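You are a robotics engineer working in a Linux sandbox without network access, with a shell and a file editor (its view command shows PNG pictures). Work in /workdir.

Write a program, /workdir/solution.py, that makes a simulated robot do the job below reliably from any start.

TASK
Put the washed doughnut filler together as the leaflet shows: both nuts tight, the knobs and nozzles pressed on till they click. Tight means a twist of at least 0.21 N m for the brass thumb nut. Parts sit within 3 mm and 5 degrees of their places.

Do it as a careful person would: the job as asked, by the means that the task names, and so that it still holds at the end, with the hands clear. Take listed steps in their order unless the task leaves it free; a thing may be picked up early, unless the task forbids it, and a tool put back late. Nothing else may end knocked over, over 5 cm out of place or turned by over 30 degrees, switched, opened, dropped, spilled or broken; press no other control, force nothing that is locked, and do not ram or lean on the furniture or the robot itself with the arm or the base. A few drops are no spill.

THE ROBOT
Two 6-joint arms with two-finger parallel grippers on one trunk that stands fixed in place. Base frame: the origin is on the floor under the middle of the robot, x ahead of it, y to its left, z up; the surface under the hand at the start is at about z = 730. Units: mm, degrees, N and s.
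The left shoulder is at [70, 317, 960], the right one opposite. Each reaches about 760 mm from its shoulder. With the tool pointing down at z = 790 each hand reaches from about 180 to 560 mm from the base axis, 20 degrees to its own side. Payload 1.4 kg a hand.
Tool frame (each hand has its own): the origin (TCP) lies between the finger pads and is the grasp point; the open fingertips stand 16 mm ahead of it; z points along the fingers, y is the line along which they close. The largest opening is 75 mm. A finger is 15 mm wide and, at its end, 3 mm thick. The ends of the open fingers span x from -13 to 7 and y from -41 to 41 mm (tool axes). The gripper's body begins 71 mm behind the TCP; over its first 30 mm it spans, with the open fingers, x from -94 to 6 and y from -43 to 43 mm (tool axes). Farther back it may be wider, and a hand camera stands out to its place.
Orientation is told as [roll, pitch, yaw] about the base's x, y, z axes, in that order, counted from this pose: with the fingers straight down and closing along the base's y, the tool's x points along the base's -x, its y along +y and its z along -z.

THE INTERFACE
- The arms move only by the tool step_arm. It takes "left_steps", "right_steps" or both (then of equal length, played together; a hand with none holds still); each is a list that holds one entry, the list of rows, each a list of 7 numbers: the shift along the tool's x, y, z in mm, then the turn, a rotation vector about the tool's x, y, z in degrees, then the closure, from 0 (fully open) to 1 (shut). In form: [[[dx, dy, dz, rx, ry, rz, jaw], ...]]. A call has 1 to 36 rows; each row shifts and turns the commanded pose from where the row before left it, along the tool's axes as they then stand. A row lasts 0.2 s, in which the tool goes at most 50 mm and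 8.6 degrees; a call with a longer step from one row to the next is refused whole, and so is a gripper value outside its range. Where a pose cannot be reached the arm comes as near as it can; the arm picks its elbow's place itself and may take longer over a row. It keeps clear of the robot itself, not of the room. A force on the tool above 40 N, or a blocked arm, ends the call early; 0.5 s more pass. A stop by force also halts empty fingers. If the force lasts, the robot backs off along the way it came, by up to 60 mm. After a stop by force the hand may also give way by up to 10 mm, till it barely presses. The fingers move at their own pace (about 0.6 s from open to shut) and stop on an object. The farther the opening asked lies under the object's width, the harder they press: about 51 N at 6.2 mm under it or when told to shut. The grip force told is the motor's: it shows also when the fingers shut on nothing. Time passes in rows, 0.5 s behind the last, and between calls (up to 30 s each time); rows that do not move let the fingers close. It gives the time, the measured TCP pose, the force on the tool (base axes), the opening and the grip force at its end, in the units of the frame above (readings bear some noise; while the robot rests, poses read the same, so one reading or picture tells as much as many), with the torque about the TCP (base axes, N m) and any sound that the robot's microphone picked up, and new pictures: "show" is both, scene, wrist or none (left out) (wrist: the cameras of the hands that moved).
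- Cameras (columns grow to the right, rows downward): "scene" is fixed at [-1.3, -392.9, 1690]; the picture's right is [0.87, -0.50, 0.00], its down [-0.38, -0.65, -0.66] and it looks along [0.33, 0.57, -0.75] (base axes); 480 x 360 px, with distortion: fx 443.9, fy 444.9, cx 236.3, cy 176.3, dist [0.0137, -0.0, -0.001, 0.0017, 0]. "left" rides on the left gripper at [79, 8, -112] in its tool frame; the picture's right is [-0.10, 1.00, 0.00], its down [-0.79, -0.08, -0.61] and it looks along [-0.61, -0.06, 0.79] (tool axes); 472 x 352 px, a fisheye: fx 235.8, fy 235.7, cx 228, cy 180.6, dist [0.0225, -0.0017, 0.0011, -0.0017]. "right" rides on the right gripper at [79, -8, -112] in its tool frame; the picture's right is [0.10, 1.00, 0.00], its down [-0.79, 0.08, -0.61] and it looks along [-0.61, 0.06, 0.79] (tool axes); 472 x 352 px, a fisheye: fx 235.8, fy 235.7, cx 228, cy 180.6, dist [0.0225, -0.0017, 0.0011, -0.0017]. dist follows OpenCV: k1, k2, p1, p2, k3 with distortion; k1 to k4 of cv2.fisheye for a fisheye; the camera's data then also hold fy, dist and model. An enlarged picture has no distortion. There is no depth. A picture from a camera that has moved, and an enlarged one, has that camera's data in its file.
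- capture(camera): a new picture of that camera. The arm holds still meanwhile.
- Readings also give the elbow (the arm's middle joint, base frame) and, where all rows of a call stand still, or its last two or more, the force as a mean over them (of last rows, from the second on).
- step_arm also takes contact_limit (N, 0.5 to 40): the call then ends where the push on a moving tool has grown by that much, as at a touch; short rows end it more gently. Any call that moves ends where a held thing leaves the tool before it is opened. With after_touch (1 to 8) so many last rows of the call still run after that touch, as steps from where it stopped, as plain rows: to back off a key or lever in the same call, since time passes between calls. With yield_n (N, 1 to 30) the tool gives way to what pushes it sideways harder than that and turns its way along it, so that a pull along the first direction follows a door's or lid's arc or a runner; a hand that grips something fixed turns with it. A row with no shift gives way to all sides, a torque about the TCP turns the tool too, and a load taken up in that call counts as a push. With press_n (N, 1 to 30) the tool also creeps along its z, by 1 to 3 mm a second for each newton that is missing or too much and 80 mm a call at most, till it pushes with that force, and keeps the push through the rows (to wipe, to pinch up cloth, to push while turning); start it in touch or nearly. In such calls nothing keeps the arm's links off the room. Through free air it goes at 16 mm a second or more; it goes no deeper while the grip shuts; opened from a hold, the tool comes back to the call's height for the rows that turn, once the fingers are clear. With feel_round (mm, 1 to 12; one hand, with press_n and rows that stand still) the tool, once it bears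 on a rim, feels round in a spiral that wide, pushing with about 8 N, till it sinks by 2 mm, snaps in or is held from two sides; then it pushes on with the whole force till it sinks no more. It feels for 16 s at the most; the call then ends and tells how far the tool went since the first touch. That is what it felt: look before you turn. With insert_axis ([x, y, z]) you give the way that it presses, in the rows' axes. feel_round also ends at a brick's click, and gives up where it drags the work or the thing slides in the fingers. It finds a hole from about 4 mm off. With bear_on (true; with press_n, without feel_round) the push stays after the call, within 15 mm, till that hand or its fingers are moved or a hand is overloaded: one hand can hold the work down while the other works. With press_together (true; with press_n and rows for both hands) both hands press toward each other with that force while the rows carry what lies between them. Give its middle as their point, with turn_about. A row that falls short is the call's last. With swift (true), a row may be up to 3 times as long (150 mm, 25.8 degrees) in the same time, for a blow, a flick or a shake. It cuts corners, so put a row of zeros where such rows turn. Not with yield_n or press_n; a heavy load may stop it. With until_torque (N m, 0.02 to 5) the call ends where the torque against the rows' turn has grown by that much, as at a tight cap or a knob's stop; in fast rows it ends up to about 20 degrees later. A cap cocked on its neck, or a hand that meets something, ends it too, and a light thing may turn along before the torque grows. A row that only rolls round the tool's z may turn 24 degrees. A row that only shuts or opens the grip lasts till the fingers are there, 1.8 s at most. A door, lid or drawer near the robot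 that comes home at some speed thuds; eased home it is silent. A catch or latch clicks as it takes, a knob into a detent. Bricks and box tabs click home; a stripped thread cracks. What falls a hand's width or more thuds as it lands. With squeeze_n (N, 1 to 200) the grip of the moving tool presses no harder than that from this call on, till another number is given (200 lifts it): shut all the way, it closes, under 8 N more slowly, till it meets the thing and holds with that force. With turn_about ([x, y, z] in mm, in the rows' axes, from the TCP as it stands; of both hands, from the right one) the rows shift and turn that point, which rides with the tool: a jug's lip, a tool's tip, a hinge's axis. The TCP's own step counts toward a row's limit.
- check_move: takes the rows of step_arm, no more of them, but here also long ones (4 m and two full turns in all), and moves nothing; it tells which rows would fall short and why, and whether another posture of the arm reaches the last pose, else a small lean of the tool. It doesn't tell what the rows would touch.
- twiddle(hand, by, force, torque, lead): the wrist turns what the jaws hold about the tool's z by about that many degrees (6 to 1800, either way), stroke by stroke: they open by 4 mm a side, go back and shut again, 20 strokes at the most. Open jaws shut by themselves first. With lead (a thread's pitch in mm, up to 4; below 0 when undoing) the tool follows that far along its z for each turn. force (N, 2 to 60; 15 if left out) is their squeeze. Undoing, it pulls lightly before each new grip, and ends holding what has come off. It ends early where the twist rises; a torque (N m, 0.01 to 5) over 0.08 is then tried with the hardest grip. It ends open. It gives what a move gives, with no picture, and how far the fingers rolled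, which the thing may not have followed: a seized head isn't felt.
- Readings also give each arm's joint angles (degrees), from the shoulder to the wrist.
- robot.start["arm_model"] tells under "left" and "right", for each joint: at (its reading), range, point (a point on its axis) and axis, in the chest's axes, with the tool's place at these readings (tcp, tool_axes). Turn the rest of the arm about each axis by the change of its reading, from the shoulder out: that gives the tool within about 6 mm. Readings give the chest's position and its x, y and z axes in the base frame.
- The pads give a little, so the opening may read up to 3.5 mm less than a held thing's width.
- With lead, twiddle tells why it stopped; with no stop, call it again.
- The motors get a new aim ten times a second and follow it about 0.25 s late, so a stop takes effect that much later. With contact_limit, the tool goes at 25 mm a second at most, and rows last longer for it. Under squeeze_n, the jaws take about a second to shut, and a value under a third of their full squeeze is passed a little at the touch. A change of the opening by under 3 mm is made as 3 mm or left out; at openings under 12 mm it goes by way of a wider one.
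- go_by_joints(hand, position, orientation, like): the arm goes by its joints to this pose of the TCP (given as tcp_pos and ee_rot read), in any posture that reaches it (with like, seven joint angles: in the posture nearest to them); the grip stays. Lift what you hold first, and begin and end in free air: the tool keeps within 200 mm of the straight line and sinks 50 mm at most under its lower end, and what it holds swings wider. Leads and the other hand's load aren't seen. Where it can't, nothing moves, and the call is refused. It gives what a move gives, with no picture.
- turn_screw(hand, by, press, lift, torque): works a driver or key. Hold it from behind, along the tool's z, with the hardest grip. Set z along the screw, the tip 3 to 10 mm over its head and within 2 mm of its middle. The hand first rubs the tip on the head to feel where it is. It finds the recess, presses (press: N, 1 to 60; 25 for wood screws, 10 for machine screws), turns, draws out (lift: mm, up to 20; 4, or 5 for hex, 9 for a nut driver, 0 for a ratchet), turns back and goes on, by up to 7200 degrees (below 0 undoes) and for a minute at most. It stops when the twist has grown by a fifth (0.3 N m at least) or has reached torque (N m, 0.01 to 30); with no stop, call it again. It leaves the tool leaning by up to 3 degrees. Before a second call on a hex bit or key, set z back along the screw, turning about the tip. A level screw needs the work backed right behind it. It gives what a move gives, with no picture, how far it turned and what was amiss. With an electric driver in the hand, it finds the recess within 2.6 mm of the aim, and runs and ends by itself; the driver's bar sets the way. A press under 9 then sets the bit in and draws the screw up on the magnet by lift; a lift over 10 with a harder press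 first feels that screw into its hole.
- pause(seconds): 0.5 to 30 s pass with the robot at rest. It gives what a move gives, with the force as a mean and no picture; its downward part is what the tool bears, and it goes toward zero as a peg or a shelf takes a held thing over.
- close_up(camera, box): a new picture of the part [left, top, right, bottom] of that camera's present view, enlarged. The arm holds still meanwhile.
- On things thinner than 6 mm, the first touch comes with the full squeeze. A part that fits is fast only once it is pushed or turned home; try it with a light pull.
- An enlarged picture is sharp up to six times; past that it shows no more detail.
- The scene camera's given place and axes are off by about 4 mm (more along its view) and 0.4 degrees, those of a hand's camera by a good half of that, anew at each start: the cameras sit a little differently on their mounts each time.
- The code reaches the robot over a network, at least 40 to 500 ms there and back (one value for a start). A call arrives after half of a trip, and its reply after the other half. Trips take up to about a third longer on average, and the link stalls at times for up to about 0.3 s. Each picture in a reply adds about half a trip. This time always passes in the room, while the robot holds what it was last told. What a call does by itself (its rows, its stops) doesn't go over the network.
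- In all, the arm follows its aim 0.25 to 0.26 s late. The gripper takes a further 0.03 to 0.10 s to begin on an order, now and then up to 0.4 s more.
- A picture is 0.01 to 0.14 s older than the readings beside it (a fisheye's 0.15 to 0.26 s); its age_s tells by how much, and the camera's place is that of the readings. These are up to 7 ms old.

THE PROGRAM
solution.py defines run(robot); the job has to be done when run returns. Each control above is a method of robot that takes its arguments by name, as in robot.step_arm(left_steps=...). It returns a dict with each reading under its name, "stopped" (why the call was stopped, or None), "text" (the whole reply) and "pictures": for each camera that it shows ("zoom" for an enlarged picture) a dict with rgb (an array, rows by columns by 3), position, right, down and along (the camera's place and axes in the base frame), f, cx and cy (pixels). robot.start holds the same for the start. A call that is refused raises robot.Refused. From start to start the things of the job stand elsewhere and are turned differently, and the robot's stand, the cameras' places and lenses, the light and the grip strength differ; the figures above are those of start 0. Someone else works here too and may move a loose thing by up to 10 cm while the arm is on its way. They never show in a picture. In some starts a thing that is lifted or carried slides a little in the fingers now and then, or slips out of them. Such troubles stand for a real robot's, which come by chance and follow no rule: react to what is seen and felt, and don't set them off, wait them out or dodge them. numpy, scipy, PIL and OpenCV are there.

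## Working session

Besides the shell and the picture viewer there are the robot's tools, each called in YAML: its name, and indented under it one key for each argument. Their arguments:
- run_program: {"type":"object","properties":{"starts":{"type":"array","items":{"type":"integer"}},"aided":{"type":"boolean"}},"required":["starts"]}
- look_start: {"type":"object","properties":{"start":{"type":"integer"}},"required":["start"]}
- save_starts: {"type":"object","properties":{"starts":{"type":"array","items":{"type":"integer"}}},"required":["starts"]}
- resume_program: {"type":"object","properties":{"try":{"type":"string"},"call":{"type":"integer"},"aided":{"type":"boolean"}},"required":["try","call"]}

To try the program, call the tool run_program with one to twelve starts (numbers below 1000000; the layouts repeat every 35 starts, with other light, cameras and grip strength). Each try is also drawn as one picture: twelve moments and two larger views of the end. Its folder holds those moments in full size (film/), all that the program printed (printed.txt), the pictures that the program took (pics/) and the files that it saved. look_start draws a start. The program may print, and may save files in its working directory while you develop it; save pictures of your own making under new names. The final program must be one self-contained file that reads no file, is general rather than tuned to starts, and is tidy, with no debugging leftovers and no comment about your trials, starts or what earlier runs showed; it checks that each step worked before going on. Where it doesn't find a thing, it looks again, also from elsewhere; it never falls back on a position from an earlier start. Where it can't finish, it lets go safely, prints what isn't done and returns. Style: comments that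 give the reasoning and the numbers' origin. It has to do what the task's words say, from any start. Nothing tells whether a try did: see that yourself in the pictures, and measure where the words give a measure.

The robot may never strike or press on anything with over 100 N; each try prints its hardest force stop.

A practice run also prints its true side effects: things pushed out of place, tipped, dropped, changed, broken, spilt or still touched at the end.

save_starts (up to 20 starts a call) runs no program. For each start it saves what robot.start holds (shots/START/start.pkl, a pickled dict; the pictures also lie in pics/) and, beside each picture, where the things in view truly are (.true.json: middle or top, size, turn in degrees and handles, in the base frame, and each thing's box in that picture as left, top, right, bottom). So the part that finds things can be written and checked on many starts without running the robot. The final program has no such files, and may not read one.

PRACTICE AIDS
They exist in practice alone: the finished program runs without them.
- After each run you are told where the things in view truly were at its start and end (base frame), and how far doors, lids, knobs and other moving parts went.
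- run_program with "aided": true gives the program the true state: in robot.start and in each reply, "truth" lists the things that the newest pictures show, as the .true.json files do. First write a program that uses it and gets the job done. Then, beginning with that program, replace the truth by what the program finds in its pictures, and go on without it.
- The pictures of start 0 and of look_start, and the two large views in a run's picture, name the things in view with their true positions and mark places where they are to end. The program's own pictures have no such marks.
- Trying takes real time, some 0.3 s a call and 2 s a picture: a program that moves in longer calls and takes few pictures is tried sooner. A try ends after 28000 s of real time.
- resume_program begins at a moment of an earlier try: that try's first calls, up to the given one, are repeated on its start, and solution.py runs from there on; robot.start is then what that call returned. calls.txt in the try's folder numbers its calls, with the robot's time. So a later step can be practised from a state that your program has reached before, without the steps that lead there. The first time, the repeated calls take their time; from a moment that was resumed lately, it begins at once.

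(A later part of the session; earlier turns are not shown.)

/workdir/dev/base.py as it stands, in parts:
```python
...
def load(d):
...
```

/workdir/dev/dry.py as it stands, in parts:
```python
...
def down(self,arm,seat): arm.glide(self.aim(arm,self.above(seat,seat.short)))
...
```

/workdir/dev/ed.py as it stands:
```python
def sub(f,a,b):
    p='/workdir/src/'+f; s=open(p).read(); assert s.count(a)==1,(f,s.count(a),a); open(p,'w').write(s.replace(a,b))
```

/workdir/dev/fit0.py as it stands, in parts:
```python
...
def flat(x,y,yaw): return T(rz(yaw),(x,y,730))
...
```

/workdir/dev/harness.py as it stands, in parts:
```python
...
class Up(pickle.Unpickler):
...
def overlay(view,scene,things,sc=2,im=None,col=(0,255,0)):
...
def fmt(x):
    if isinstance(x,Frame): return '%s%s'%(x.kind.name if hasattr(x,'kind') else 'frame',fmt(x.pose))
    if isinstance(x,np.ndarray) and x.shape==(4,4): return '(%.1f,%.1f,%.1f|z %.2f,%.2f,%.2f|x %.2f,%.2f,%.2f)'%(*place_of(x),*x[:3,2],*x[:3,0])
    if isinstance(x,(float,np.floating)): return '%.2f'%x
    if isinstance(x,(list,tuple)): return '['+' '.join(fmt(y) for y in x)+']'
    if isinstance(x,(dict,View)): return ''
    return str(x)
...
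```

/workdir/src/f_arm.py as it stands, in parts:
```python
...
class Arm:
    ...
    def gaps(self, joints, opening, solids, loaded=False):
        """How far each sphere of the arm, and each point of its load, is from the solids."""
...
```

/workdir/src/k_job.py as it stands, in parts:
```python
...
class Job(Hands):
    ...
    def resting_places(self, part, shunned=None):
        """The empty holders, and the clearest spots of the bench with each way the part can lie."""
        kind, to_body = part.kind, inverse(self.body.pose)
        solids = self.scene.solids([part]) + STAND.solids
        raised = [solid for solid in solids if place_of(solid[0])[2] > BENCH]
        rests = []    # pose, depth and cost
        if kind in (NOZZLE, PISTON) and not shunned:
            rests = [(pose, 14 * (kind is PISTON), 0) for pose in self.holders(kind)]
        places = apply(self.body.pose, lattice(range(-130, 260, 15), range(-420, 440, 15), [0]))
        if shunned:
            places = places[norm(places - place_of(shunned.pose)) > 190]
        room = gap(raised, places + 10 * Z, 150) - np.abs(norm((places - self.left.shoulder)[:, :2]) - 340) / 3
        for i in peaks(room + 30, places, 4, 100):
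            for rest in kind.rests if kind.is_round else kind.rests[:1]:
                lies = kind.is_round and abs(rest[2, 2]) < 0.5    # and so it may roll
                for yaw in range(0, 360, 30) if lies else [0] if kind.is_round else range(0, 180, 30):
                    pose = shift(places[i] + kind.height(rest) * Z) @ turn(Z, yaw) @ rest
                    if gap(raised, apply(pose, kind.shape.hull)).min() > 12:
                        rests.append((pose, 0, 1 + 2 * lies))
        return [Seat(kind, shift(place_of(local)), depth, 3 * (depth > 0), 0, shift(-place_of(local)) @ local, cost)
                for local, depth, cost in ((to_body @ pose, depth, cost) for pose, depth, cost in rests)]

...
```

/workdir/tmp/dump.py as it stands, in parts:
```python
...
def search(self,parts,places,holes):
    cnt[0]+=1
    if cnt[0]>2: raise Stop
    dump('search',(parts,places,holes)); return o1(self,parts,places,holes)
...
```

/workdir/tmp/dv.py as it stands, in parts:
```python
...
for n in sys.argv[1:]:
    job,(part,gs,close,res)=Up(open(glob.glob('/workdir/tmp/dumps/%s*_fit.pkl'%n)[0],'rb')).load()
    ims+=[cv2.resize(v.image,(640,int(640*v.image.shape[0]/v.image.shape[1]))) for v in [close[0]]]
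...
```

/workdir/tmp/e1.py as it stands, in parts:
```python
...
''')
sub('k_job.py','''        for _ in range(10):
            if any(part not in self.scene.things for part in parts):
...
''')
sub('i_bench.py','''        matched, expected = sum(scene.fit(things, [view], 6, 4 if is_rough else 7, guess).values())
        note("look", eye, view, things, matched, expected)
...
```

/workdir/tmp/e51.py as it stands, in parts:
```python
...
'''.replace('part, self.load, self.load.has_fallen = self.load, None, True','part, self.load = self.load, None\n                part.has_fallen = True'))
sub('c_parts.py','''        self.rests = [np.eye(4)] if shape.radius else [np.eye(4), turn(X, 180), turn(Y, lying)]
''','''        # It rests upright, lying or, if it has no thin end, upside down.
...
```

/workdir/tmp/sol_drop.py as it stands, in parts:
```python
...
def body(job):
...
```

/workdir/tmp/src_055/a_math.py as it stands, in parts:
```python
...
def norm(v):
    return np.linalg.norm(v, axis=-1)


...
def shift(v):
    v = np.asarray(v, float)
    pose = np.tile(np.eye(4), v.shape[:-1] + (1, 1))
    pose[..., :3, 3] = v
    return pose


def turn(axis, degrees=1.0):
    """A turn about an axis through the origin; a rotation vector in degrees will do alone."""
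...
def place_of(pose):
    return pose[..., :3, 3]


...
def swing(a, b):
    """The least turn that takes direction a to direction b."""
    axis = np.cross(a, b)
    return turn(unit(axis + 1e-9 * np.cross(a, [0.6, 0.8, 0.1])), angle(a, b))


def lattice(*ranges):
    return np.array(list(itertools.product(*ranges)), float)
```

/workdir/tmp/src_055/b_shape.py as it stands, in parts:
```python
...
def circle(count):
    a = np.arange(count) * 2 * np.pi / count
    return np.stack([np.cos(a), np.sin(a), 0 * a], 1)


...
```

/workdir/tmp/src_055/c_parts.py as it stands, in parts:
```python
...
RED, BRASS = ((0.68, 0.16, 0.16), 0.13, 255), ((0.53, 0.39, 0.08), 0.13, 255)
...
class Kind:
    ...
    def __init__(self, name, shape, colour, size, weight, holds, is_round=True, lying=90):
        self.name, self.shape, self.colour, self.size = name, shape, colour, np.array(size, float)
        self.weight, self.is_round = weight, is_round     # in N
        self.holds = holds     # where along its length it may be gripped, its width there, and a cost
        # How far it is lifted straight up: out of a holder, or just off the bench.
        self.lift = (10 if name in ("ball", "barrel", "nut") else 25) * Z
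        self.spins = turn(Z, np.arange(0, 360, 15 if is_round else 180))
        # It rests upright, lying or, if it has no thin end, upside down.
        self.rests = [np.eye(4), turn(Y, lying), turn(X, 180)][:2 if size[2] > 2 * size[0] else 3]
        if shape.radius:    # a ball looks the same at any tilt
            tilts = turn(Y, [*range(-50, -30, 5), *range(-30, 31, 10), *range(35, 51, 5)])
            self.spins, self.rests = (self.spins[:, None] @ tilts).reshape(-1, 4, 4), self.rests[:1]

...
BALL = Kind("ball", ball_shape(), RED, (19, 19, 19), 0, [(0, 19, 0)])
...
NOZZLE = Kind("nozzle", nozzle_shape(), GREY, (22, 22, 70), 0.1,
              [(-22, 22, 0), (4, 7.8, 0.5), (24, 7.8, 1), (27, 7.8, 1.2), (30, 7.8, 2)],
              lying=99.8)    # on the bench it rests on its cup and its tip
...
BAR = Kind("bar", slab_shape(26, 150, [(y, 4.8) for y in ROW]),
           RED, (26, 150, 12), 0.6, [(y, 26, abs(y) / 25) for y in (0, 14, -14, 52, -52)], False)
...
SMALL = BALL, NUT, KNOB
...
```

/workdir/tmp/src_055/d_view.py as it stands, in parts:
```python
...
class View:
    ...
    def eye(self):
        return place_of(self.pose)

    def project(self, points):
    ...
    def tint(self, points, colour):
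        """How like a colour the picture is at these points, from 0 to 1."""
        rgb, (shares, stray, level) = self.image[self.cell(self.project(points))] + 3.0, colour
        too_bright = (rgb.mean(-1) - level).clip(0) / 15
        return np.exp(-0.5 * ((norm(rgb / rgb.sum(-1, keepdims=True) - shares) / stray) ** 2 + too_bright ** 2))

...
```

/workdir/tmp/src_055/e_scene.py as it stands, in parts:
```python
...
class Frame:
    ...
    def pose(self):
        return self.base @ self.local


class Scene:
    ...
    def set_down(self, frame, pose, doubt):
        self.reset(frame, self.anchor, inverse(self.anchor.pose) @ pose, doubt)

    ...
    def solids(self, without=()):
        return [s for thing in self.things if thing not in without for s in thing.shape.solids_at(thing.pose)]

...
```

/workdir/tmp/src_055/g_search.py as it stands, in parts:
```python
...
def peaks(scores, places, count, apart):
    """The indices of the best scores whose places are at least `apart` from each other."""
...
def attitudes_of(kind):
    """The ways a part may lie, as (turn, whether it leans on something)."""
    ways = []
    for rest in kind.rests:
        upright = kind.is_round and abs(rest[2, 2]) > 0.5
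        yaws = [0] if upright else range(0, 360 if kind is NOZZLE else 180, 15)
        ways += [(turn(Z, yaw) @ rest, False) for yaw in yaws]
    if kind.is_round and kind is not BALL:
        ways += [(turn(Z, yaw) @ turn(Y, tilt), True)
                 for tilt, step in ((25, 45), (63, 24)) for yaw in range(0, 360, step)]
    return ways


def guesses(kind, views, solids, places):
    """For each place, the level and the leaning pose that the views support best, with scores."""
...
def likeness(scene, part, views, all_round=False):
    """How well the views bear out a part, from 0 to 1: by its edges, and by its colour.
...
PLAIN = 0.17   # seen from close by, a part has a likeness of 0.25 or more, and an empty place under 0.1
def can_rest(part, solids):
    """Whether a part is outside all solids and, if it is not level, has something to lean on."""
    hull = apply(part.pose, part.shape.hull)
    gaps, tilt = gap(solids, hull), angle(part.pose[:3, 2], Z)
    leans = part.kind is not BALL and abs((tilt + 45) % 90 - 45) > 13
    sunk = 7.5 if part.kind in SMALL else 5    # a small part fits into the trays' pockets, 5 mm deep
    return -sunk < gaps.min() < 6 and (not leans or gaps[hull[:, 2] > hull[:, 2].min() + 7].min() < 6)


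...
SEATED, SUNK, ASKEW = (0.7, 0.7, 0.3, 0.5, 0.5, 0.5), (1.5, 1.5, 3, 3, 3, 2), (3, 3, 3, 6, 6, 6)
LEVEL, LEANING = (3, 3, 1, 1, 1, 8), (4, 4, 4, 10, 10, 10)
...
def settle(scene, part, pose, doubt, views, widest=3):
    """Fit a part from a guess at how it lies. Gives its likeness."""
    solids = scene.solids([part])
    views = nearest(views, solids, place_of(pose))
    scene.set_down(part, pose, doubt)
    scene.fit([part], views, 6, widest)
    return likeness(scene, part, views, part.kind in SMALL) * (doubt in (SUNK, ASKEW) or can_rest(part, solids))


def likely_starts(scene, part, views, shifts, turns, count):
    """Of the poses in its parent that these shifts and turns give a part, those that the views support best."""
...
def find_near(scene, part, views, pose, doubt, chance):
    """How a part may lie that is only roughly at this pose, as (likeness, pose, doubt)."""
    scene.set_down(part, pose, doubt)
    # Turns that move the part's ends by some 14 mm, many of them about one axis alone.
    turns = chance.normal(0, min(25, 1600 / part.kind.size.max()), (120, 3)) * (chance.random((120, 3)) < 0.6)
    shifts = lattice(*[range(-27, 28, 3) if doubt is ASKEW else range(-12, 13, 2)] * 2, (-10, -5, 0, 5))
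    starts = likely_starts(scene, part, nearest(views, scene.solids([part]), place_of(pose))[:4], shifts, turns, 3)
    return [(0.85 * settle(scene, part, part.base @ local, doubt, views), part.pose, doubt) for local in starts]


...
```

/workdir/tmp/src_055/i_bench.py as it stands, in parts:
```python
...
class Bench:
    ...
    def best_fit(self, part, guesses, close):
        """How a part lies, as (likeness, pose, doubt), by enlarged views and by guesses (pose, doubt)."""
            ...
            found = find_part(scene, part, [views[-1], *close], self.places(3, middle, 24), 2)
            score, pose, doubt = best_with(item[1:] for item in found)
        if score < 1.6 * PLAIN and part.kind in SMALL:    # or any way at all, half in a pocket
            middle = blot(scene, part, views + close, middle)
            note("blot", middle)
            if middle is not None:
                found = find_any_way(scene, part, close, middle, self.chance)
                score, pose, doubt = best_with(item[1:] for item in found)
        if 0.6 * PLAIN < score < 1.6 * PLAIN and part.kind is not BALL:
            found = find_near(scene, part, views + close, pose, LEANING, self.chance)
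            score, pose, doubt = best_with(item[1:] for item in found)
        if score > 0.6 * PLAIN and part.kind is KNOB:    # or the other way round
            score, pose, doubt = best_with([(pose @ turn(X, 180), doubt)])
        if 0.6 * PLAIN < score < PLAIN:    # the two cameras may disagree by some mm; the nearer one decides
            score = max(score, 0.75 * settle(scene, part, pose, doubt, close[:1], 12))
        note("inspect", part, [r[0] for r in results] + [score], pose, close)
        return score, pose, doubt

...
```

```bash
cd /workdir && python - <<'E'
import sys; sys.path.insert(0,'dev')
from ed import sub
sub('c_parts.py','''        # It rests upright, lying or, if it has no thin end, upside down.
        self.rests = [np.eye(4), turn(Y, lying), turn(X, 180)][:2 if size[2] > 2 * size[0] else 3]
''','''        # A round part rests upright, lying or, if it has no thin end, upside down. A slab is of use only flat.
        self.rests = [np.eye(4), turn(Y, lying), turn(X, 180)][:1 + is_round * (2 - (size[2] > 2 * size[0]))]
''')
sub('k_job.py','for rest in kind.rests if kind.is_round else kind.rests[:1]:','for rest in kind.rests:')
sub('g_search.py','''        yaws = [0] if upright else range(0, 360 if kind is NOZZLE else 180, 15)
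''','''        yaws = [0] if upright else range(0, 360 if kind is NOZZLE else 180, 15 if kind.is_round else 5)
''')
sub('g_search.py','''    if kind.is_round and kind is not BALL:
        ways += [(turn(Z, yaw) @ turn(Y, tilt), True)
                 for tilt, step in ((25, 45), (63, 24)) for yaw in range(0, 360, step)]
    return ways
''','''    if not kind.is_round:    # with one end on a tray
        ways += [(turn(Z, yaw) @ turn(X, 1400 / kind.size[1]), True) for yaw in range(0, 360, 5)]
    elif kind is not BALL:
        ways += [(turn(Z, yaw) @ turn(Y, tilt), True)
                 for tilt, step in ((25, 45), (63, 24)) for yaw in range(0, 360, step)]
    return ways
''')
sub('g_search.py','''    return likeness(scene, part, views, part.kind in SMALL) * (doubt in (SUNK, ASKEW) or can_rest(part, solids))
''','''    is_propped = doubt in (SUNK, ASKEW) or doubt is LEANING and not part.kind.is_round    # a slab shifts what it hits
    return likeness(scene, part, views, part.kind in SMALL) * (is_propped or can_rest(part, solids))
''')
sub('g_search.py','''    starts = likely_starts(scene, part, nearest''','''    if doubt is LEANING and not part.kind.is_round:    # its sides and its holes also match when slid along
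        shifts = lattice(range(-15, 16, 3), range(-66, 67, 3), range(-10, 21, 5)) @ part.local[:3, :3].T
        turns = (turns * [0.6, 2, 0.4]) @ part.local[:3, :3].T
    starts = likely_starts(scene, part, nearest''')
sub('i_bench.py','''        if 0.6 * PLAIN < score < 1.6 * PLAIN and part.kind is not BALL:
''','''        if 0.6 * PLAIN < score < 1.6 * PLAIN and part.kind is not BALL or not part.kind.is_round:
''')
E
cat > tmp/df.py <<'E'
import sys; sys.path.insert(0,'/workdir/dev')
import harness as H
from harness import *
H.note=lambda *a:None
for p in sorted(glob.glob('/workdir/tmp/dumps/*_fit.pkl'))[int(sys.argv[1])::2]:
    job,(part,gs,close,res)=Up(open(p,'rb')).load(); t=time.time()
    gs=[(g if g[2,2]>0.5 else g@turn(X,180) if g[2,2]<-0.5 else shift(place_of(g)-10*Z)@swing(g[:3,2],Z)@shift(-place_of(g))@g,d) for g,d in gs]
    r=job.best_fit(part,gs,close)
    print(os.path.basename(p)[:-8],part.kind.name,'was %.2f now %.2f'%(res[0],r[0]),fmt(r[1]),{LEANING:'L',LEVEL:'level'}.get(r[2],'seat'),'%.0fs'%(time.time()-t),flush=True)
E
(python tmp/df.py 0 > tmp/o0.txt 2>&1 &) ; python tmp/df.py 1 > tmp/o1.txt 2>&1; sleep 8; sort tmp/o0.txt tmp/o1.txt
```

```text
397_drop272_0282 plate was 0.54 now 0.49 (467.3,63.7,749.8|z -0.04,-0.04,1.00|x 0.60,0.79,0.06) level 11s
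397_drop272_0292 plate was 0.02 now 0.07 (449.8,304.1,854.5|z 0.88,0.06,0.48|x 0.45,-0.47,-0.76) L 11s
397_drop272_0296 plate was 0.06 now 0.17 (453.0,293.5,857.3|z 0.87,0.03,0.50|x 0.49,-0.24,-0.84) L 12s
397_drop272_0300 plate was 0.46 now 0.49 (467.4,63.8,749.8|z -0.04,-0.05,1.00|x 0.60,0.79,0.07) level 12s
397_drop583_0592 bar was 0.21 now 0.28 (434.9,-179.2,735.3|z 0.15,0.61,0.78|x -0.01,0.79,-0.61) L 12s
397_drop583_0599 bar was 0.08 now 0.09 (439.5,-163.6,755.5|z -0.13,0.56,0.82|x -0.04,0.82,-0.57) L 11s
397_drop583_0602 bar was 0.02 now 0.36 (434.0,-177.7,742.0|z 0.02,0.92,0.39|x -0.00,-0.39,0.92) L 12s
400_drop341_0351 plate was 0.02 now 0.40 (422.4,30.7,759.8|z 0.09,-0.04,1.00|x -0.36,-0.93,-0.01) L 14s
400_drop341_0355 plate was 0.52 now 0.44 (422.4,30.5,759.7|z 0.08,-0.04,1.00|x -0.36,-0.93,-0.01) L 13s
400_drop341_0364 plate was 0.07 now 0.07 (422.2,265.1,862.9|z -0.19,0.26,0.95|x 0.95,-0.19,0.24) L 9s
400_drop341_0368 plate was 0.46 now 0.44 (422.3,30.4,759.8|z 0.08,-0.05,1.00|x 0.36,0.93,0.01) L 13s
401_drop265_0276 plate was 0.05 now 0.06 (433.5,278.6,839.4|z -0.18,0.27,0.95|x 0.98,0.11,0.16) L 13s
401_drop265_0279 plate was 0.22 now 0.06 (432.2,251.9,846.2|z 0.12,0.15,0.98|x 0.99,-0.00,-0.13) L 14s
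401_drop265_0294 plate was 0.22 now 0.17 (526.0,270.4,747.8|z 0.07,0.07,1.00|x -1.00,-0.02,0.07) L 11s
402_drop260_0271 plate was 0.02 now 0.02 (422.5,282.9,852.0|z 0.16,0.30,0.94|x 0.98,0.03,-0.18) seat 10s
402_drop260_0273 plate was 0.00 now 0.32 (399.4,281.1,749.5|z -0.05,-0.08,1.00|x 1.00,0.01,0.05) L 10s
402_drop260_0277 plate was 0.22 now 0.45 (488.7,74.7,748.6|z -0.01,0.00,1.00|x 0.50,0.87,-0.00) L 14s
402_drop260_0289 plate was 0.27 now 0.54 (489.3,74.8,747.8|z -0.01,0.00,1.00|x -0.50,-0.87,-0.00) L 14s
404_drop317_0326 plate was 0.30 now 0.53 (352.5,-30.9,754.3|z 0.01,0.32,0.95|x -0.02,-0.95,0.32) L 12s
404_drop317_0335 plate was 0.57 now 0.48 (352.5,-30.8,754.7|z 0.01,0.32,0.95|x -0.02,-0.95,0.32) L 14s
405_drop378_0390 plate was 0.20 now 0.20 (335.3,188.2,740.0|z -0.01,0.05,1.00|x 0.98,0.21,0.00) L 12s
405_drop378_0400 plate was 0.27 now 0.27 (334.5,187.8,740.2|z 0.11,0.07,0.99|x 0.97,0.19,-0.12) L 14s
406_drop277_0293 plate was 0.10 now 0.09 (372.7,280.0,748.0|z -0.17,-0.11,0.98|x 0.98,-0.11,0.15) L 12s
406_drop277_0297 plate was 0.43 now 0.43 (321.9,284.5,736.6|z 0.00,-0.01,1.00|x 0.99,-0.10,-0.00) level 12s
407_drop368_0378 plate was 0.29 now 0.41 (381.3,12.8,760.1|z 0.09,-0.02,1.00|x 0.19,0.98,0.01) L 13s
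407_drop368_0387 plate was 0.33 now 0.39 (382.4,14.3,757.8|z 0.08,-0.03,1.00|x -0.19,-0.98,-0.01) L 12s
408_drop277_0287 plate was 0.39 now 0.39 (392.4,-21.9,754.1|z -0.02,0.26,0.97|x -0.07,0.96,-0.26) L 12s
408_drop627_0637 bar was 0.29 now 0.30 (397.5,-81.9,761.2|z 0.01,-0.07,1.00|x -0.09,0.99,0.07) L 13s
```

```bash
cd /workdir && cat > tmp/df.py <<'E'
import sys; sys.path.insert(0,'/workdir/dev')
import harness as H
from harness import *
H.note=lambda *a:None
names=sys.argv[2:] or ['']
for p in sorted(q for n in names for q in glob.glob('/workdir/tmp/dumps/%s*_fit.pkl'%n))[int(sys.argv[1])::2]:
    job,(part,gs,close,res)=Up(open(p,'rb')).load(); t=time.time()
    gs=[(g if g[2,2]>0.5 else g@turn(X,180) if g[2,2]<-0.5 else shift(place_of(g)-10*Z)@swing(g[:3,2],Z)@shift(-place_of(g))@g,d) for g,d in gs]
    r=job.best_fit(part,gs,close)
    print(os.path.basename(p)[:-8],part.kind.name,'was %.2f now %.2f'%(res[0],r[0]),fmt(r[1]),{LEANING:'L',LEVEL:'level'}.get(r[2],'seat'),'%.0fs'%(time.time()-t),flush=True)
    job.scene.set_down(part,r[1],r[2]); v=close[0]; v.pose=v.camera.pose
    im=overlay(v,job.scene,[part],640/v.image.shape[1]); cv2.putText(im,os.path.basename(p)[:-8]+' %.2f'%r[0],(5,20),0,0.6,(255,255,0),2)
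    cv2.imwrite('/workdir/tmp/ov_%s.png'%os.path.basename(p)[:-8],im[:640,:640,::-1])
E
cat > tmp/df.sh <<'E'
rm -f tmp/ov_*.png; python tmp/df.py 0 "$@" > tmp/o0.txt 2>&1 &
python tmp/df.py 1 "$@" > tmp/o1.txt 2>&1; wait; sort tmp/o0.txt tmp/o1.txt
python - <<'P'
import cv2,glob,numpy as np
ims=[cv2.resize(cv2.imread(p),(500,500)) for p in sorted(glob.glob('tmp/ov_*.png'))]
while len(ims)%4: ims.append(0*ims[0])
cv2.imwrite('tmp/s.png',np.vstack([np.hstack(ims[i:i+4]) for i in range(0,len(ims),4)]))
P
E
bash tmp/df.sh 400_drop341_0355 407_drop368_0387 402_drop260_0273 397_drop583_0592 397_drop583_0602 405_drop378_0400 408_drop627 408_drop277 401_drop265_0294 397_drop272_0296
```

```text
397_drop272_0296 plate was 0.06 now 0.17 (453.0,293.5,857.3|z 0.87,0.03,0.50|x 0.49,-0.24,-0.84) L 13s
397_drop583_0592 bar was 0.21 now 0.28 (434.9,-179.2,735.3|z 0.15,0.61,0.78|x -0.01,0.79,-0.61) L 13s
397_drop583_0602 bar was 0.02 now 0.36 (434.0,-177.7,742.0|z 0.02,0.92,0.39|x -0.00,-0.39,0.92) L 13s
400_drop341_0355 plate was 0.52 now 0.44 (422.4,30.5,759.7|z 0.08,-0.04,1.00|x -0.36,-0.93,-0.01) L 13s
401_drop265_0294 plate was 0.22 now 0.17 (526.0,270.4,747.8|z 0.07,0.07,1.00|x -1.00,-0.02,0.07) L 10s
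402_drop260_0273 plate was 0.00 now 0.32 (399.4,281.1,749.5|z -0.05,-0.08,1.00|x 1.00,0.01,0.05) L 10s
405_drop378_0400 plate was 0.27 now 0.27 (334.5,187.8,740.2|z 0.11,0.07,0.99|x 0.97,0.19,-0.12) L 13s
407_drop368_0387 plate was 0.33 now 0.39 (382.4,14.3,757.8|z 0.08,-0.03,1.00|x -0.19,-0.98,-0.01) L 12s
408_drop277_0287 plate was 0.39 now 0.39 (392.4,-21.9,754.1|z -0.02,0.26,0.97|x -0.07,0.96,-0.26) L 14s
408_drop627_0637 bar was 0.29 now 0.30 (397.5,-81.9,761.2|z 0.01,-0.07,1.00|x -0.09,0.99,0.07) L 12s
```

View /workdir/tmp/s.png

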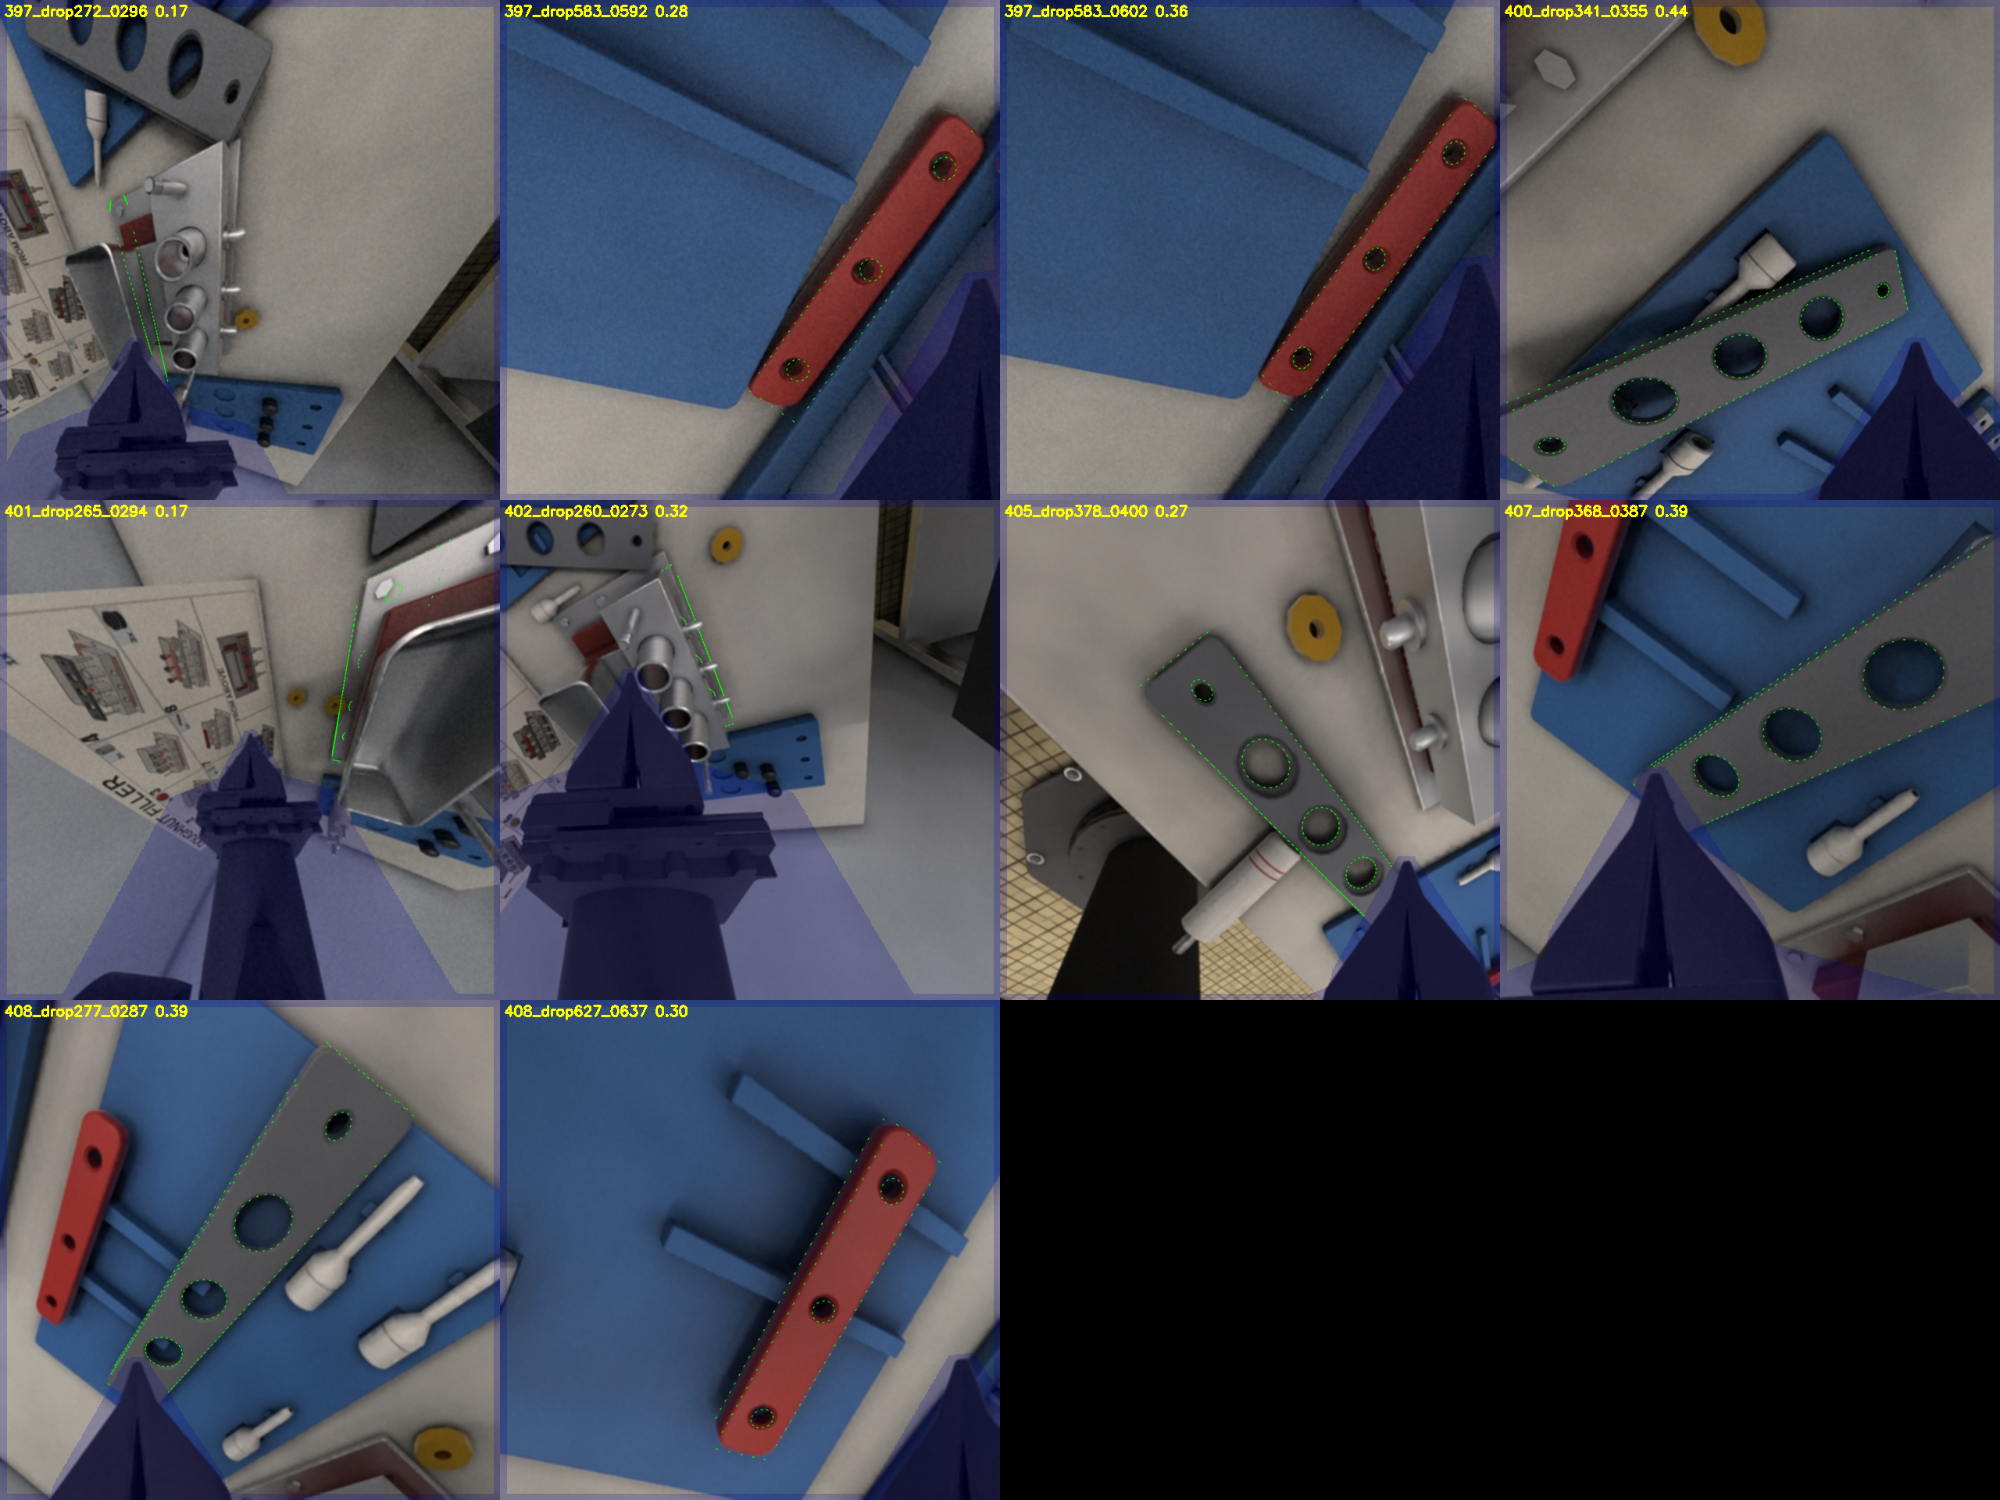

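```bash
cd /workdir && python - <<'E'
import sys; sys.path.insert(0,'dev')
from ed import sub
sub('g_search.py','''    is_propped = doubt in (SUNK, ASKEW) or doubt is LEANING and not part.kind.is_round    # a slab shifts what it hits
    return likeness(scene, part, views, part.kind in SMALL) * (is_propped or can_rest(part, solids))
''','''    return likeness(scene, part, views, part.kind in SMALL) * (doubt in (SUNK, ASKEW) or can_rest(part, solids))
''')
sub('g_search.py','''    leans = part.kind is not BALL''','''    if not part.kind.is_round:    # a slab may lie on small parts, and have shifted them
        return (gaps < -4).mean() < 0.05 and gaps.min() < 25
    leans = part.kind is not BALL''')
E
cat > tmp/ds.py <<'E'
import sys; sys.path.insert(0,'/workdir/dev')
import harness as H
from harness import *
H.note=lambda *a:None
TR={'397_drop272':(467,64,750),'397_drop583':(440,-173,736),'400_drop341':(422,30,760),'401_drop265':(431,132,747),'402_drop260':(489,75,748),'404_drop317':(352,-31,754),'405_drop378':(335,188,741),'406_drop277':(322,284,737),'406_drop792':(423,-35,748),'407_drop368':(382,13,759),'408_drop277':(392,-22,754),'408_drop627':(397,-82,761)}
names=sys.argv[2:] or ['']
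for p in sorted(q for n in names for q in glob.glob('/workdir/tmp/dumps/%s*_search.pkl'%n))[int(sys.argv[1])::2]:
    job,(parts,places,holes)=Up(open(p,'rb')).load(); t=time.time(); tr=np.array(TR[os.path.basename(p)[:11]]); out=[]
    def insp(part,gs):
        sc=[settle(job.scene,part,g,d,job.views) for g,d in gs[:1]]
        out.append('%.2f%s@%.0f'%(sc[0],{LEANING:'L',LEVEL:'v'}.get(gs[0][1],'S'),norm(place_of(gs[0][0])-tr)))
    job.inspect=insp
    for v in job.views: v.pose=v.camera.pose
    job.search(parts,places,holes)
    print(os.path.basename(p)[:-11],parts[0].kind.name,len(job.views),len(places),'nearest place %.0f'%norm((places-tr)[:,:2]).min(),*out,'%.0fs'%(time.time()-t),flush=True)
E
python tmp/ds.py 0 > tmp/o0.txt 2>&1 & python tmp/ds.py 1 > tmp/o1.txt 2>&1; wait; sort tmp/o0.txt tmp/o1.txt
```

```text
397_drop272_0278 plate 3 3847 nearest place 0 0.50L@2 0.30L@55 0.29L@56 0.31L@10 11s
397_drop272_0288 plate 3 3847 nearest place 0 0.50L@3 0.47S@251 0.41S@259 0.39L@57 13s
397_drop583_0589 bar 3 1668 nearest place 12 6s
397_drop583_0596 bar 2 1711 nearest place 12 0.18S@47 0.16L@66 4s
400_drop341_0347 plate 3 3843 nearest place 1 0.67L@1 0.41v@13 0.41L@56 0.39L@30 12s
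400_drop341_0361 plate 3 3845 nearest place 1 0.43L@8 0.40S@253 0.22v@57 0.24L@111 11s
401_drop265_0273 plate 4 3854 nearest place 2 0.47L@31 0.27L@64 0.19L@43 0.15S@185 15s
401_drop265_0291 plate 6 3849 nearest place 2 0.11S@165 15s
402_drop260_0268 plate 4 3838 nearest place 2 0.54v@1 0.34v@55 0.29v@27 0.29v@11 15s
402_drop260_0285 plate 4 3854 nearest place 2 0.54v@0 0.37v@55 0.33v@27 0.31v@11 14s
404_drop317_0323 plate 3 3856 nearest place 2 0.58L@1 0.28v@54 0.36L@57 0.25L@111 10s
404_drop317_0332 plate 3 3820 nearest place 2 0.73L@1 0.47L@56 0.45L@54 0.34L@111 9s
405_drop378_0386 plate 4 3845 nearest place 1 0.36v@4 0.24v@55 0.24v@10 0.22v@36 14s
405_drop378_0396 plate 3 3285 nearest place 1 0.34L@5 0.24L@52 0.18v@10 0.17v@6 9s
406_drop277_0289 plate 6 3855 nearest place 1 0.50v@1 0.34v@55 0.31v@55 0.30v@28 13s
406_drop792_0798 bar 3 3846 nearest place 2 5s
406_drop792_0820 bar 14 30720 nearest place 2 0.18L@103 10s
407_drop368_0374 plate 3 3849 nearest place 2 0.42L@54 0.21v@13 0.18v@12 0.17L@15 11s
407_drop368_0384 plate 3 3841 nearest place 2 0.41L@55 0.32v@11 0.25L@109 0.25L@92 9s
408_drop277_0283 plate 3 3843 nearest place 1 0.65S@1 0.46L@55 0.48L@54 0.16v@13 8s
408_drop627_0633 bar 3 3608 nearest place 1 0.49S@7 6s
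```

```bash
cd /workdir && cat > tmp/dw.py <<'E'
import sys; sys.path.insert(0,'/workdir/dev')
import harness as H
from harness import *
ims=[]
for n,tr in (('406_drop792_0798',(423,-35,748)),('397_drop583_0589',(440,-173,736))):
    job,(parts,places,holes)=Up(open(glob.glob('/workdir/tmp/dumps/%s*_search.pkl'%n)[0],'rb')).load()
    print(n,job.body.pose[:3,3],job.flat_tray.pose[:3,3],[fmt(p) for p in job.parts if p.kind is NOZZLE])
    for v in job.views[:3]:
        v.pose=v.camera.pose; im=overlay(v,job.scene,[],1.4); u=v.project(np.array([tr],float))[0]*1.4; cv2.circle(im,(int(u[0]),int(u[1])),5,(0,255,0),1); ims.append(im)
    i=np.argmin(norm((places-tr)[:,:2])); sc,po=guesses(BAR,job.views,job.scene.solids([parts[0]]),places); print(sc[:,i],sc.max(1),[v.tint(np.array([tr],float),RED) for v in job.views])
cv2.imwrite('/workdir/tmp/s.png',np.vstack([np.hstack(ims[i:i+3]) for i in range(0,len(ims),3)])[...,::-1])
E
python tmp/dw.py
```

```text
406_drop792_0798 [430.33 274.79 729.66] [464.3  -41.15 730.3 ] ['nozzle(357.5,12.0,751.3|z -0.98,-0.21,0.01|x 0.01,0.00,1.00)', 'nozzle(346.4,66.2,751.3|z -0.98,-0.21,0.01|x 0.01,0.00,1.00)', 'nozzle(478.6,94.0,751.1|z -0.98,-0.21,0.01|x 0.01,0.00,1.00)']
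[0.22 0.23] [0.31 0.31] [array([0.56]), array([0.29]), array([0.56])]
397_drop583_0589 [416.53 279.27 729.76] [478.04 -55.14 730.18] ['nozzle(375.5,6.2,750.9|z -0.99,-0.13,0.01|x 0.01,0.00,1.00)', 'nozzle(368.4,61.2,750.9|z -0.99,-0.13,0.01|x 0.01,0.00,1.00)', 'nozzle(502.4,78.4,750.8|z -0.99,-0.13,0.00|x 0.00,0.00,1.00)']
[0. 0.] [0.16 0.21] [array([0.52]), array([0.84]), array([0.92])]
```

View /workdir/tmp/s.png

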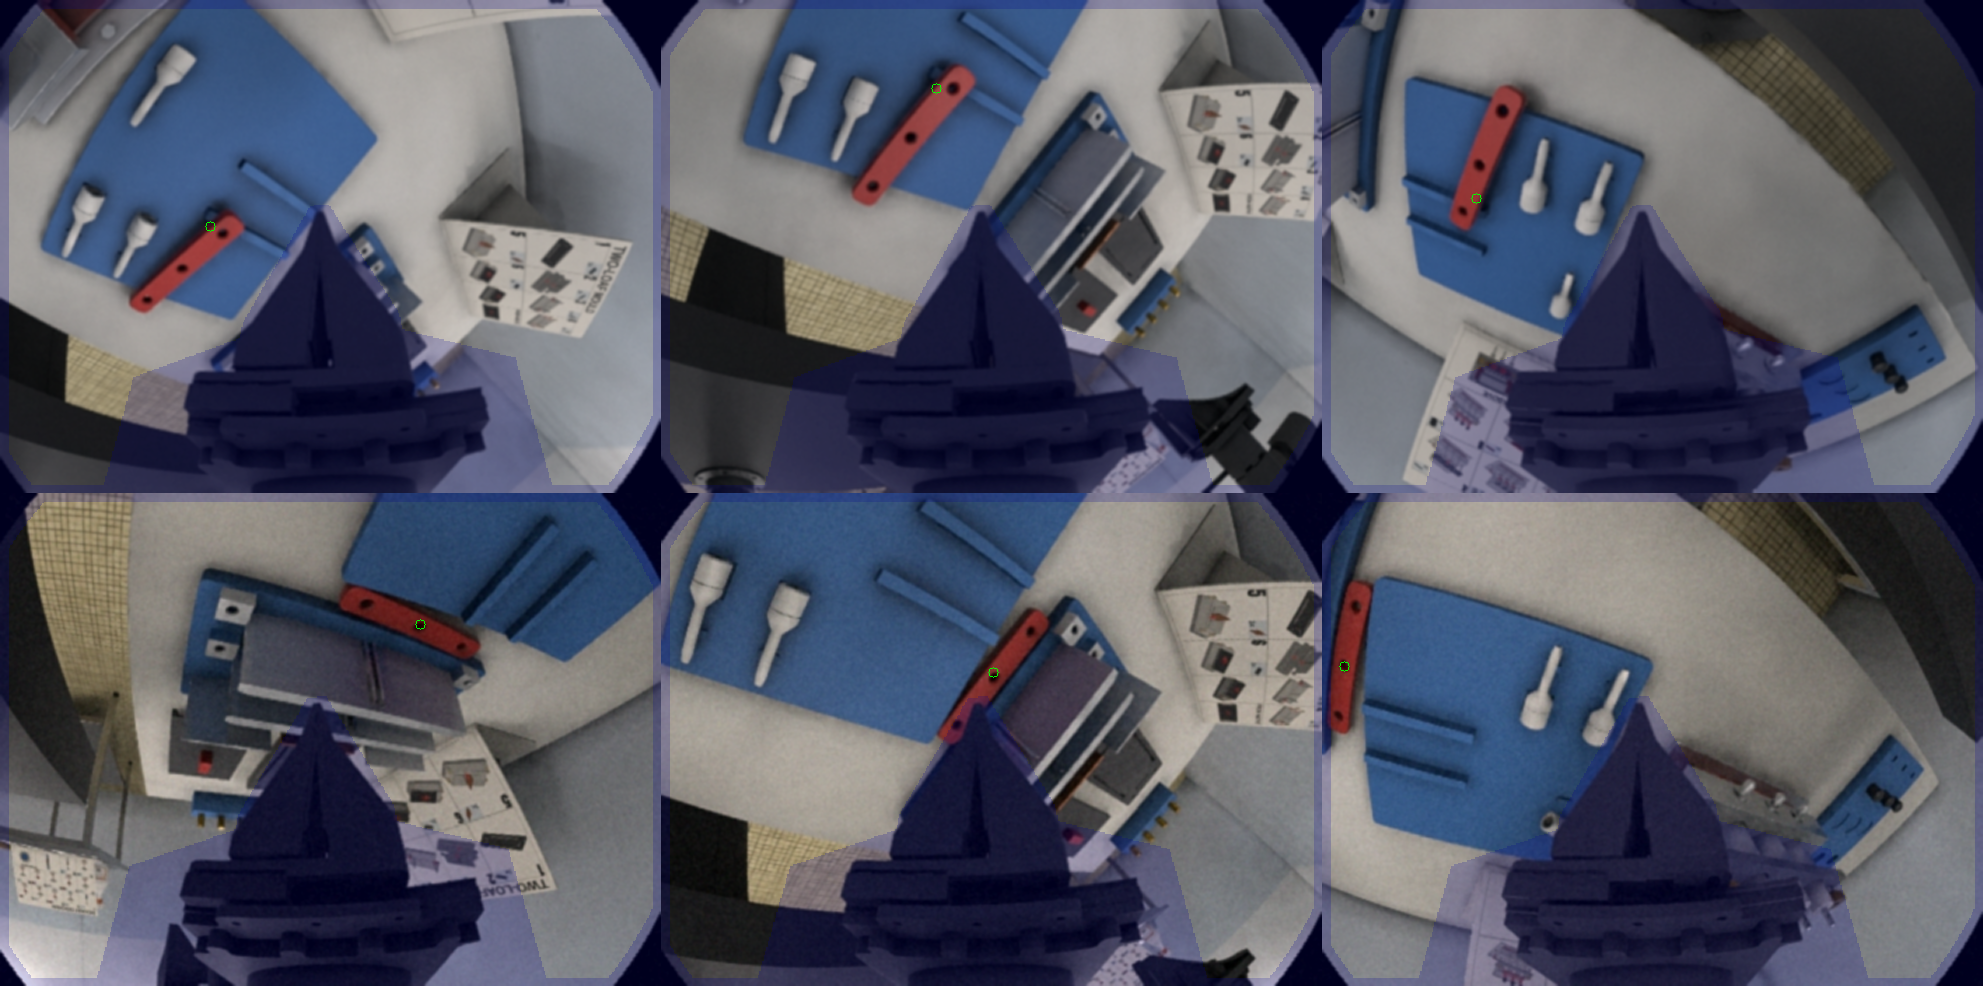

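```bash
cd /workdir && python - <<'E'
import sys; sys.path.insert(0,'dev')
from ed import sub
sub('g_search.py','''    if not kind.is_round:    # with one end on a tray
        ways += [(turn(Z, yaw) @ turn(X, 1400 / kind.size[1]), True) for yaw in range(0, 360, 5)]
''','''    if not kind.is_round:    # from the bench up to a tray, or from that up to a rail: steps of 12 mm
        slope = turn(X, np.degrees(12 / (0.7 * kind.size[1])))
        ways += [(shift(up * Z) @ turn(Z, yaw) @ slope, True) for up in (0, 12) for yaw in range(0, 360, 5)]
''')
E
sed -i "s/'406_drop792':(423,-35,748)/'406_drop792':(385,-45,755)/" tmp/ds.py
python tmp/ds.py 0 > tmp/o0.txt 2>&1 & python tmp/ds.py 1 > tmp/o1.txt 2>&1; wait; sort tmp/o0.txt tmp/o1.txt
```

```text
397_drop272_0278 plate 3 3847 nearest place 0 0.50L@3 0.31L@58 0.30L@55 0.31L@9 13s
397_drop272_0288 plate 3 3847 nearest place 0 0.51L@3 0.47S@251 0.41S@259 0.33L@53 14s
397_drop583_0589 bar 3 1668 nearest place 12 0.33L@26 0.18L@31 0.17L@44 0.18L@75 6s
397_drop583_0596 bar 2 1711 nearest place 12 0.23L@28 0.15L@51 0.18S@47 0.14L@68 4s
400_drop341_0347 plate 3 3843 nearest place 1 0.67L@1 0.43L@55 0.36v@12 0.40L@55 14s
400_drop341_0361 plate 3 3845 nearest place 1 0.64L@1 0.42L@55 0.40L@28 0.27v@12 12s
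401_drop265_0273 plate 4 3854 nearest place 2 0.48L@31 0.25L@62 0.34L@31 0.27L@65 17s
401_drop265_0291 plate 6 3849 nearest place 2 0.11S@165 17s
402_drop260_0268 plate 4 3838 nearest place 2 0.54v@1 0.34v@55 0.32v@54 0.29v@27 18s
402_drop260_0285 plate 4 3854 nearest place 2 0.54v@0 0.37v@55 0.33v@27 0.31v@11 17s
404_drop317_0323 plate 3 3856 nearest place 2 0.58L@1 0.28v@54 0.36L@55 0.25L@111 13s
404_drop317_0332 plate 3 3820 nearest place 2 0.73L@1 0.49L@54 0.47L@56 0.39L@27 12s
405_drop378_0386 plate 4 3845 nearest place 1 0.36v@4 0.24v@55 0.24v@13 0.24v@10 18s
405_drop378_0396 plate 3 3285 nearest place 1 0.35L@3 0.25L@13 0.23L@35 0.20L@62 12s
406_drop277_0289 plate 6 3855 nearest place 1 0.50v@1 0.34v@55 0.31v@55 0.30v@28 19s
406_drop792_0798 bar 3 3846 nearest place 1 0.11L@17 5s
406_drop792_0820 bar 14 30720 nearest place 1 0.18L@66 0.13L@34 12s
407_drop368_0374 plate 3 3849 nearest place 2 0.61L@1 0.42L@54 0.36L@27 0.34L@9 15s
407_drop368_0384 plate 3 3841 nearest place 2 0.59L@1 0.41L@54 0.32v@11 0.35L@27 12s
408_drop277_0283 plate 3 3843 nearest place 1 0.65S@1 0.46L@55 0.27L@55 0.19v@9 11s
408_drop627_0633 bar 3 3608 nearest place 1 0.49S@7 0.17L@8 6s
```

```bash
cd /workdir && cat > tmp/dx.py <<'E'
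import sys; sys.path.insert(0,'/workdir/dev')
import harness as H
from harness import *
job,(parts,places,holes)=Up(open(glob.glob('/workdir/tmp/dumps/406_drop792_0798*_search.pkl')[0],'rb')).load(); part=parts[0]; sc=job.scene
for v in job.views: v.pose=v.camera.pose
# triangulate the three holes
px=[[(147,300),(182,268),(222,233)],[(873-661,186),(911-661,137),(953-661,89)],[(1502-1322,111),(1479-1322,165),(1463-1322,211)]]
from scipy.optimize import least_squares
for k in range(3):
    r=least_squares(lambda p:np.concatenate([v.project(p[None])[0]-np.array(q[k])/1.4 for v,q in zip(job.views,px)]),np.array([400,-40,750.]),diff_step=1e-4); print(r.x,r.fun)
solids=sc.solids([part]); s,po=guesses(BAR,job.views,solids,places)
for i in peaks(s.max(0)-0.1,places,6,8):
    for row,d in (0,LEVEL),(1,LEANING):
        print(row,'%.2f'%s[row,i],fmt(po[row,i]),'%.2f'%settle(sc,part,po[row,i],d,job.views),fmt(part.pose),'%.2f'%likeness(sc,part,job.views))
E
python tmp/dx.py
```

```text
[320.04 -37.5  755.72] [-0.26 -0.2  -0.35 -0.18 -0.59 -0.16]
[374.97 -38.36 760.84] [-0.03 -0.01 -0.24 -0.18 -0.33 -0.09]
[429.11 -38.86 766.71] [ 0.13  0.44 -0.48 -0.8  -0.52 -0.35]
0 0.29 (374.0,-29.1,748.0|z 0.00,0.00,1.00|x -0.09,1.00,0.00) 0.06 (374.8,-31.8,748.2|z -0.00,-0.00,1.00|x -0.10,1.00,0.00) 0.06
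1 0.36 (374.0,-29.1,756.5|z -0.11,-0.01,0.99|x 0.09,-1.00,0.00) 0.08 (374.8,-30.8,755.3|z -0.12,0.04,0.99|x 0.11,-0.99,0.05) 0.08
0 0.30 (378.0,-17.2,748.0|z 0.00,0.00,1.00|x 0.17,0.98,0.00) 0.01 (377.9,-16.6,748.1|z -0.00,0.00,1.00|x 0.16,0.99,0.00) 0.01
1 0.30 (378.0,-17.2,744.5|z 0.11,-0.02,0.99|x 0.17,0.98,0.00) 0.00 (378.3,-16.7,747.4|z 0.10,0.10,0.99|x 0.10,0.99,-0.11) 0.03
0 0.29 (386.0,-29.2,748.0|z 0.00,0.00,1.00|x -0.09,1.00,0.00) 0.02 (386.5,-30.8,748.1|z -0.00,-0.00,1.00|x -0.08,1.00,0.00) 0.02
1 0.30 (386.0,-29.2,756.5|z 0.11,-0.00,0.99|x 0.00,1.00,0.00) 0.07 (385.6,-30.0,758.0|z 0.13,0.17,0.98|x -0.00,0.98,-0.17) 0.07
0 0.25 (406.0,-33.2,748.0|z 0.00,0.00,1.00|x 0.00,1.00,0.00) 0.03 (407.8,-33.3,748.0|z 0.00,0.00,1.00|x -0.01,1.00,-0.00) 0.03
1 0.29 (406.0,-33.2,756.5|z -0.11,-0.01,0.99|x 0.09,-1.00,0.00) 0.03 (405.8,-32.0,758.3|z -0.13,0.01,0.99|x 0.12,-0.99,0.02) 0.03
0 0.22 (354.0,-29.1,748.0|z 0.00,0.00,1.00|x 0.17,0.98,0.00) 0.01 (354.6,-30.2,748.1|z 0.00,0.00,1.00|x 0.14,0.99,-0.00) 0.01
1 0.29 (354.0,-29.1,756.5|z 0.11,-0.02,0.99|x 0.17,0.98,0.00) 0.04 (354.1,-29.3,757.0|z 0.13,-0.00,0.99|x 0.12,0.99,-0.01) 0.04
0 0.25 (398.0,-29.2,748.0|z 0.00,0.00,1.00|x -0.09,1.00,0.00) 0.03 (398.5,-30.5,748.0|z 0.00,0.00,1.00|x -0.07,1.00,-0.00) 0.03
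1 0.26 (398.0,-29.2,756.5|z -0.11,-0.02,0.99|x 0.17,-0.98,0.00) 0.03 (398.1,-30.6,754.5|z -0.08,0.05,1.00|x 0.14,-0.99,0.06) 0.03
```

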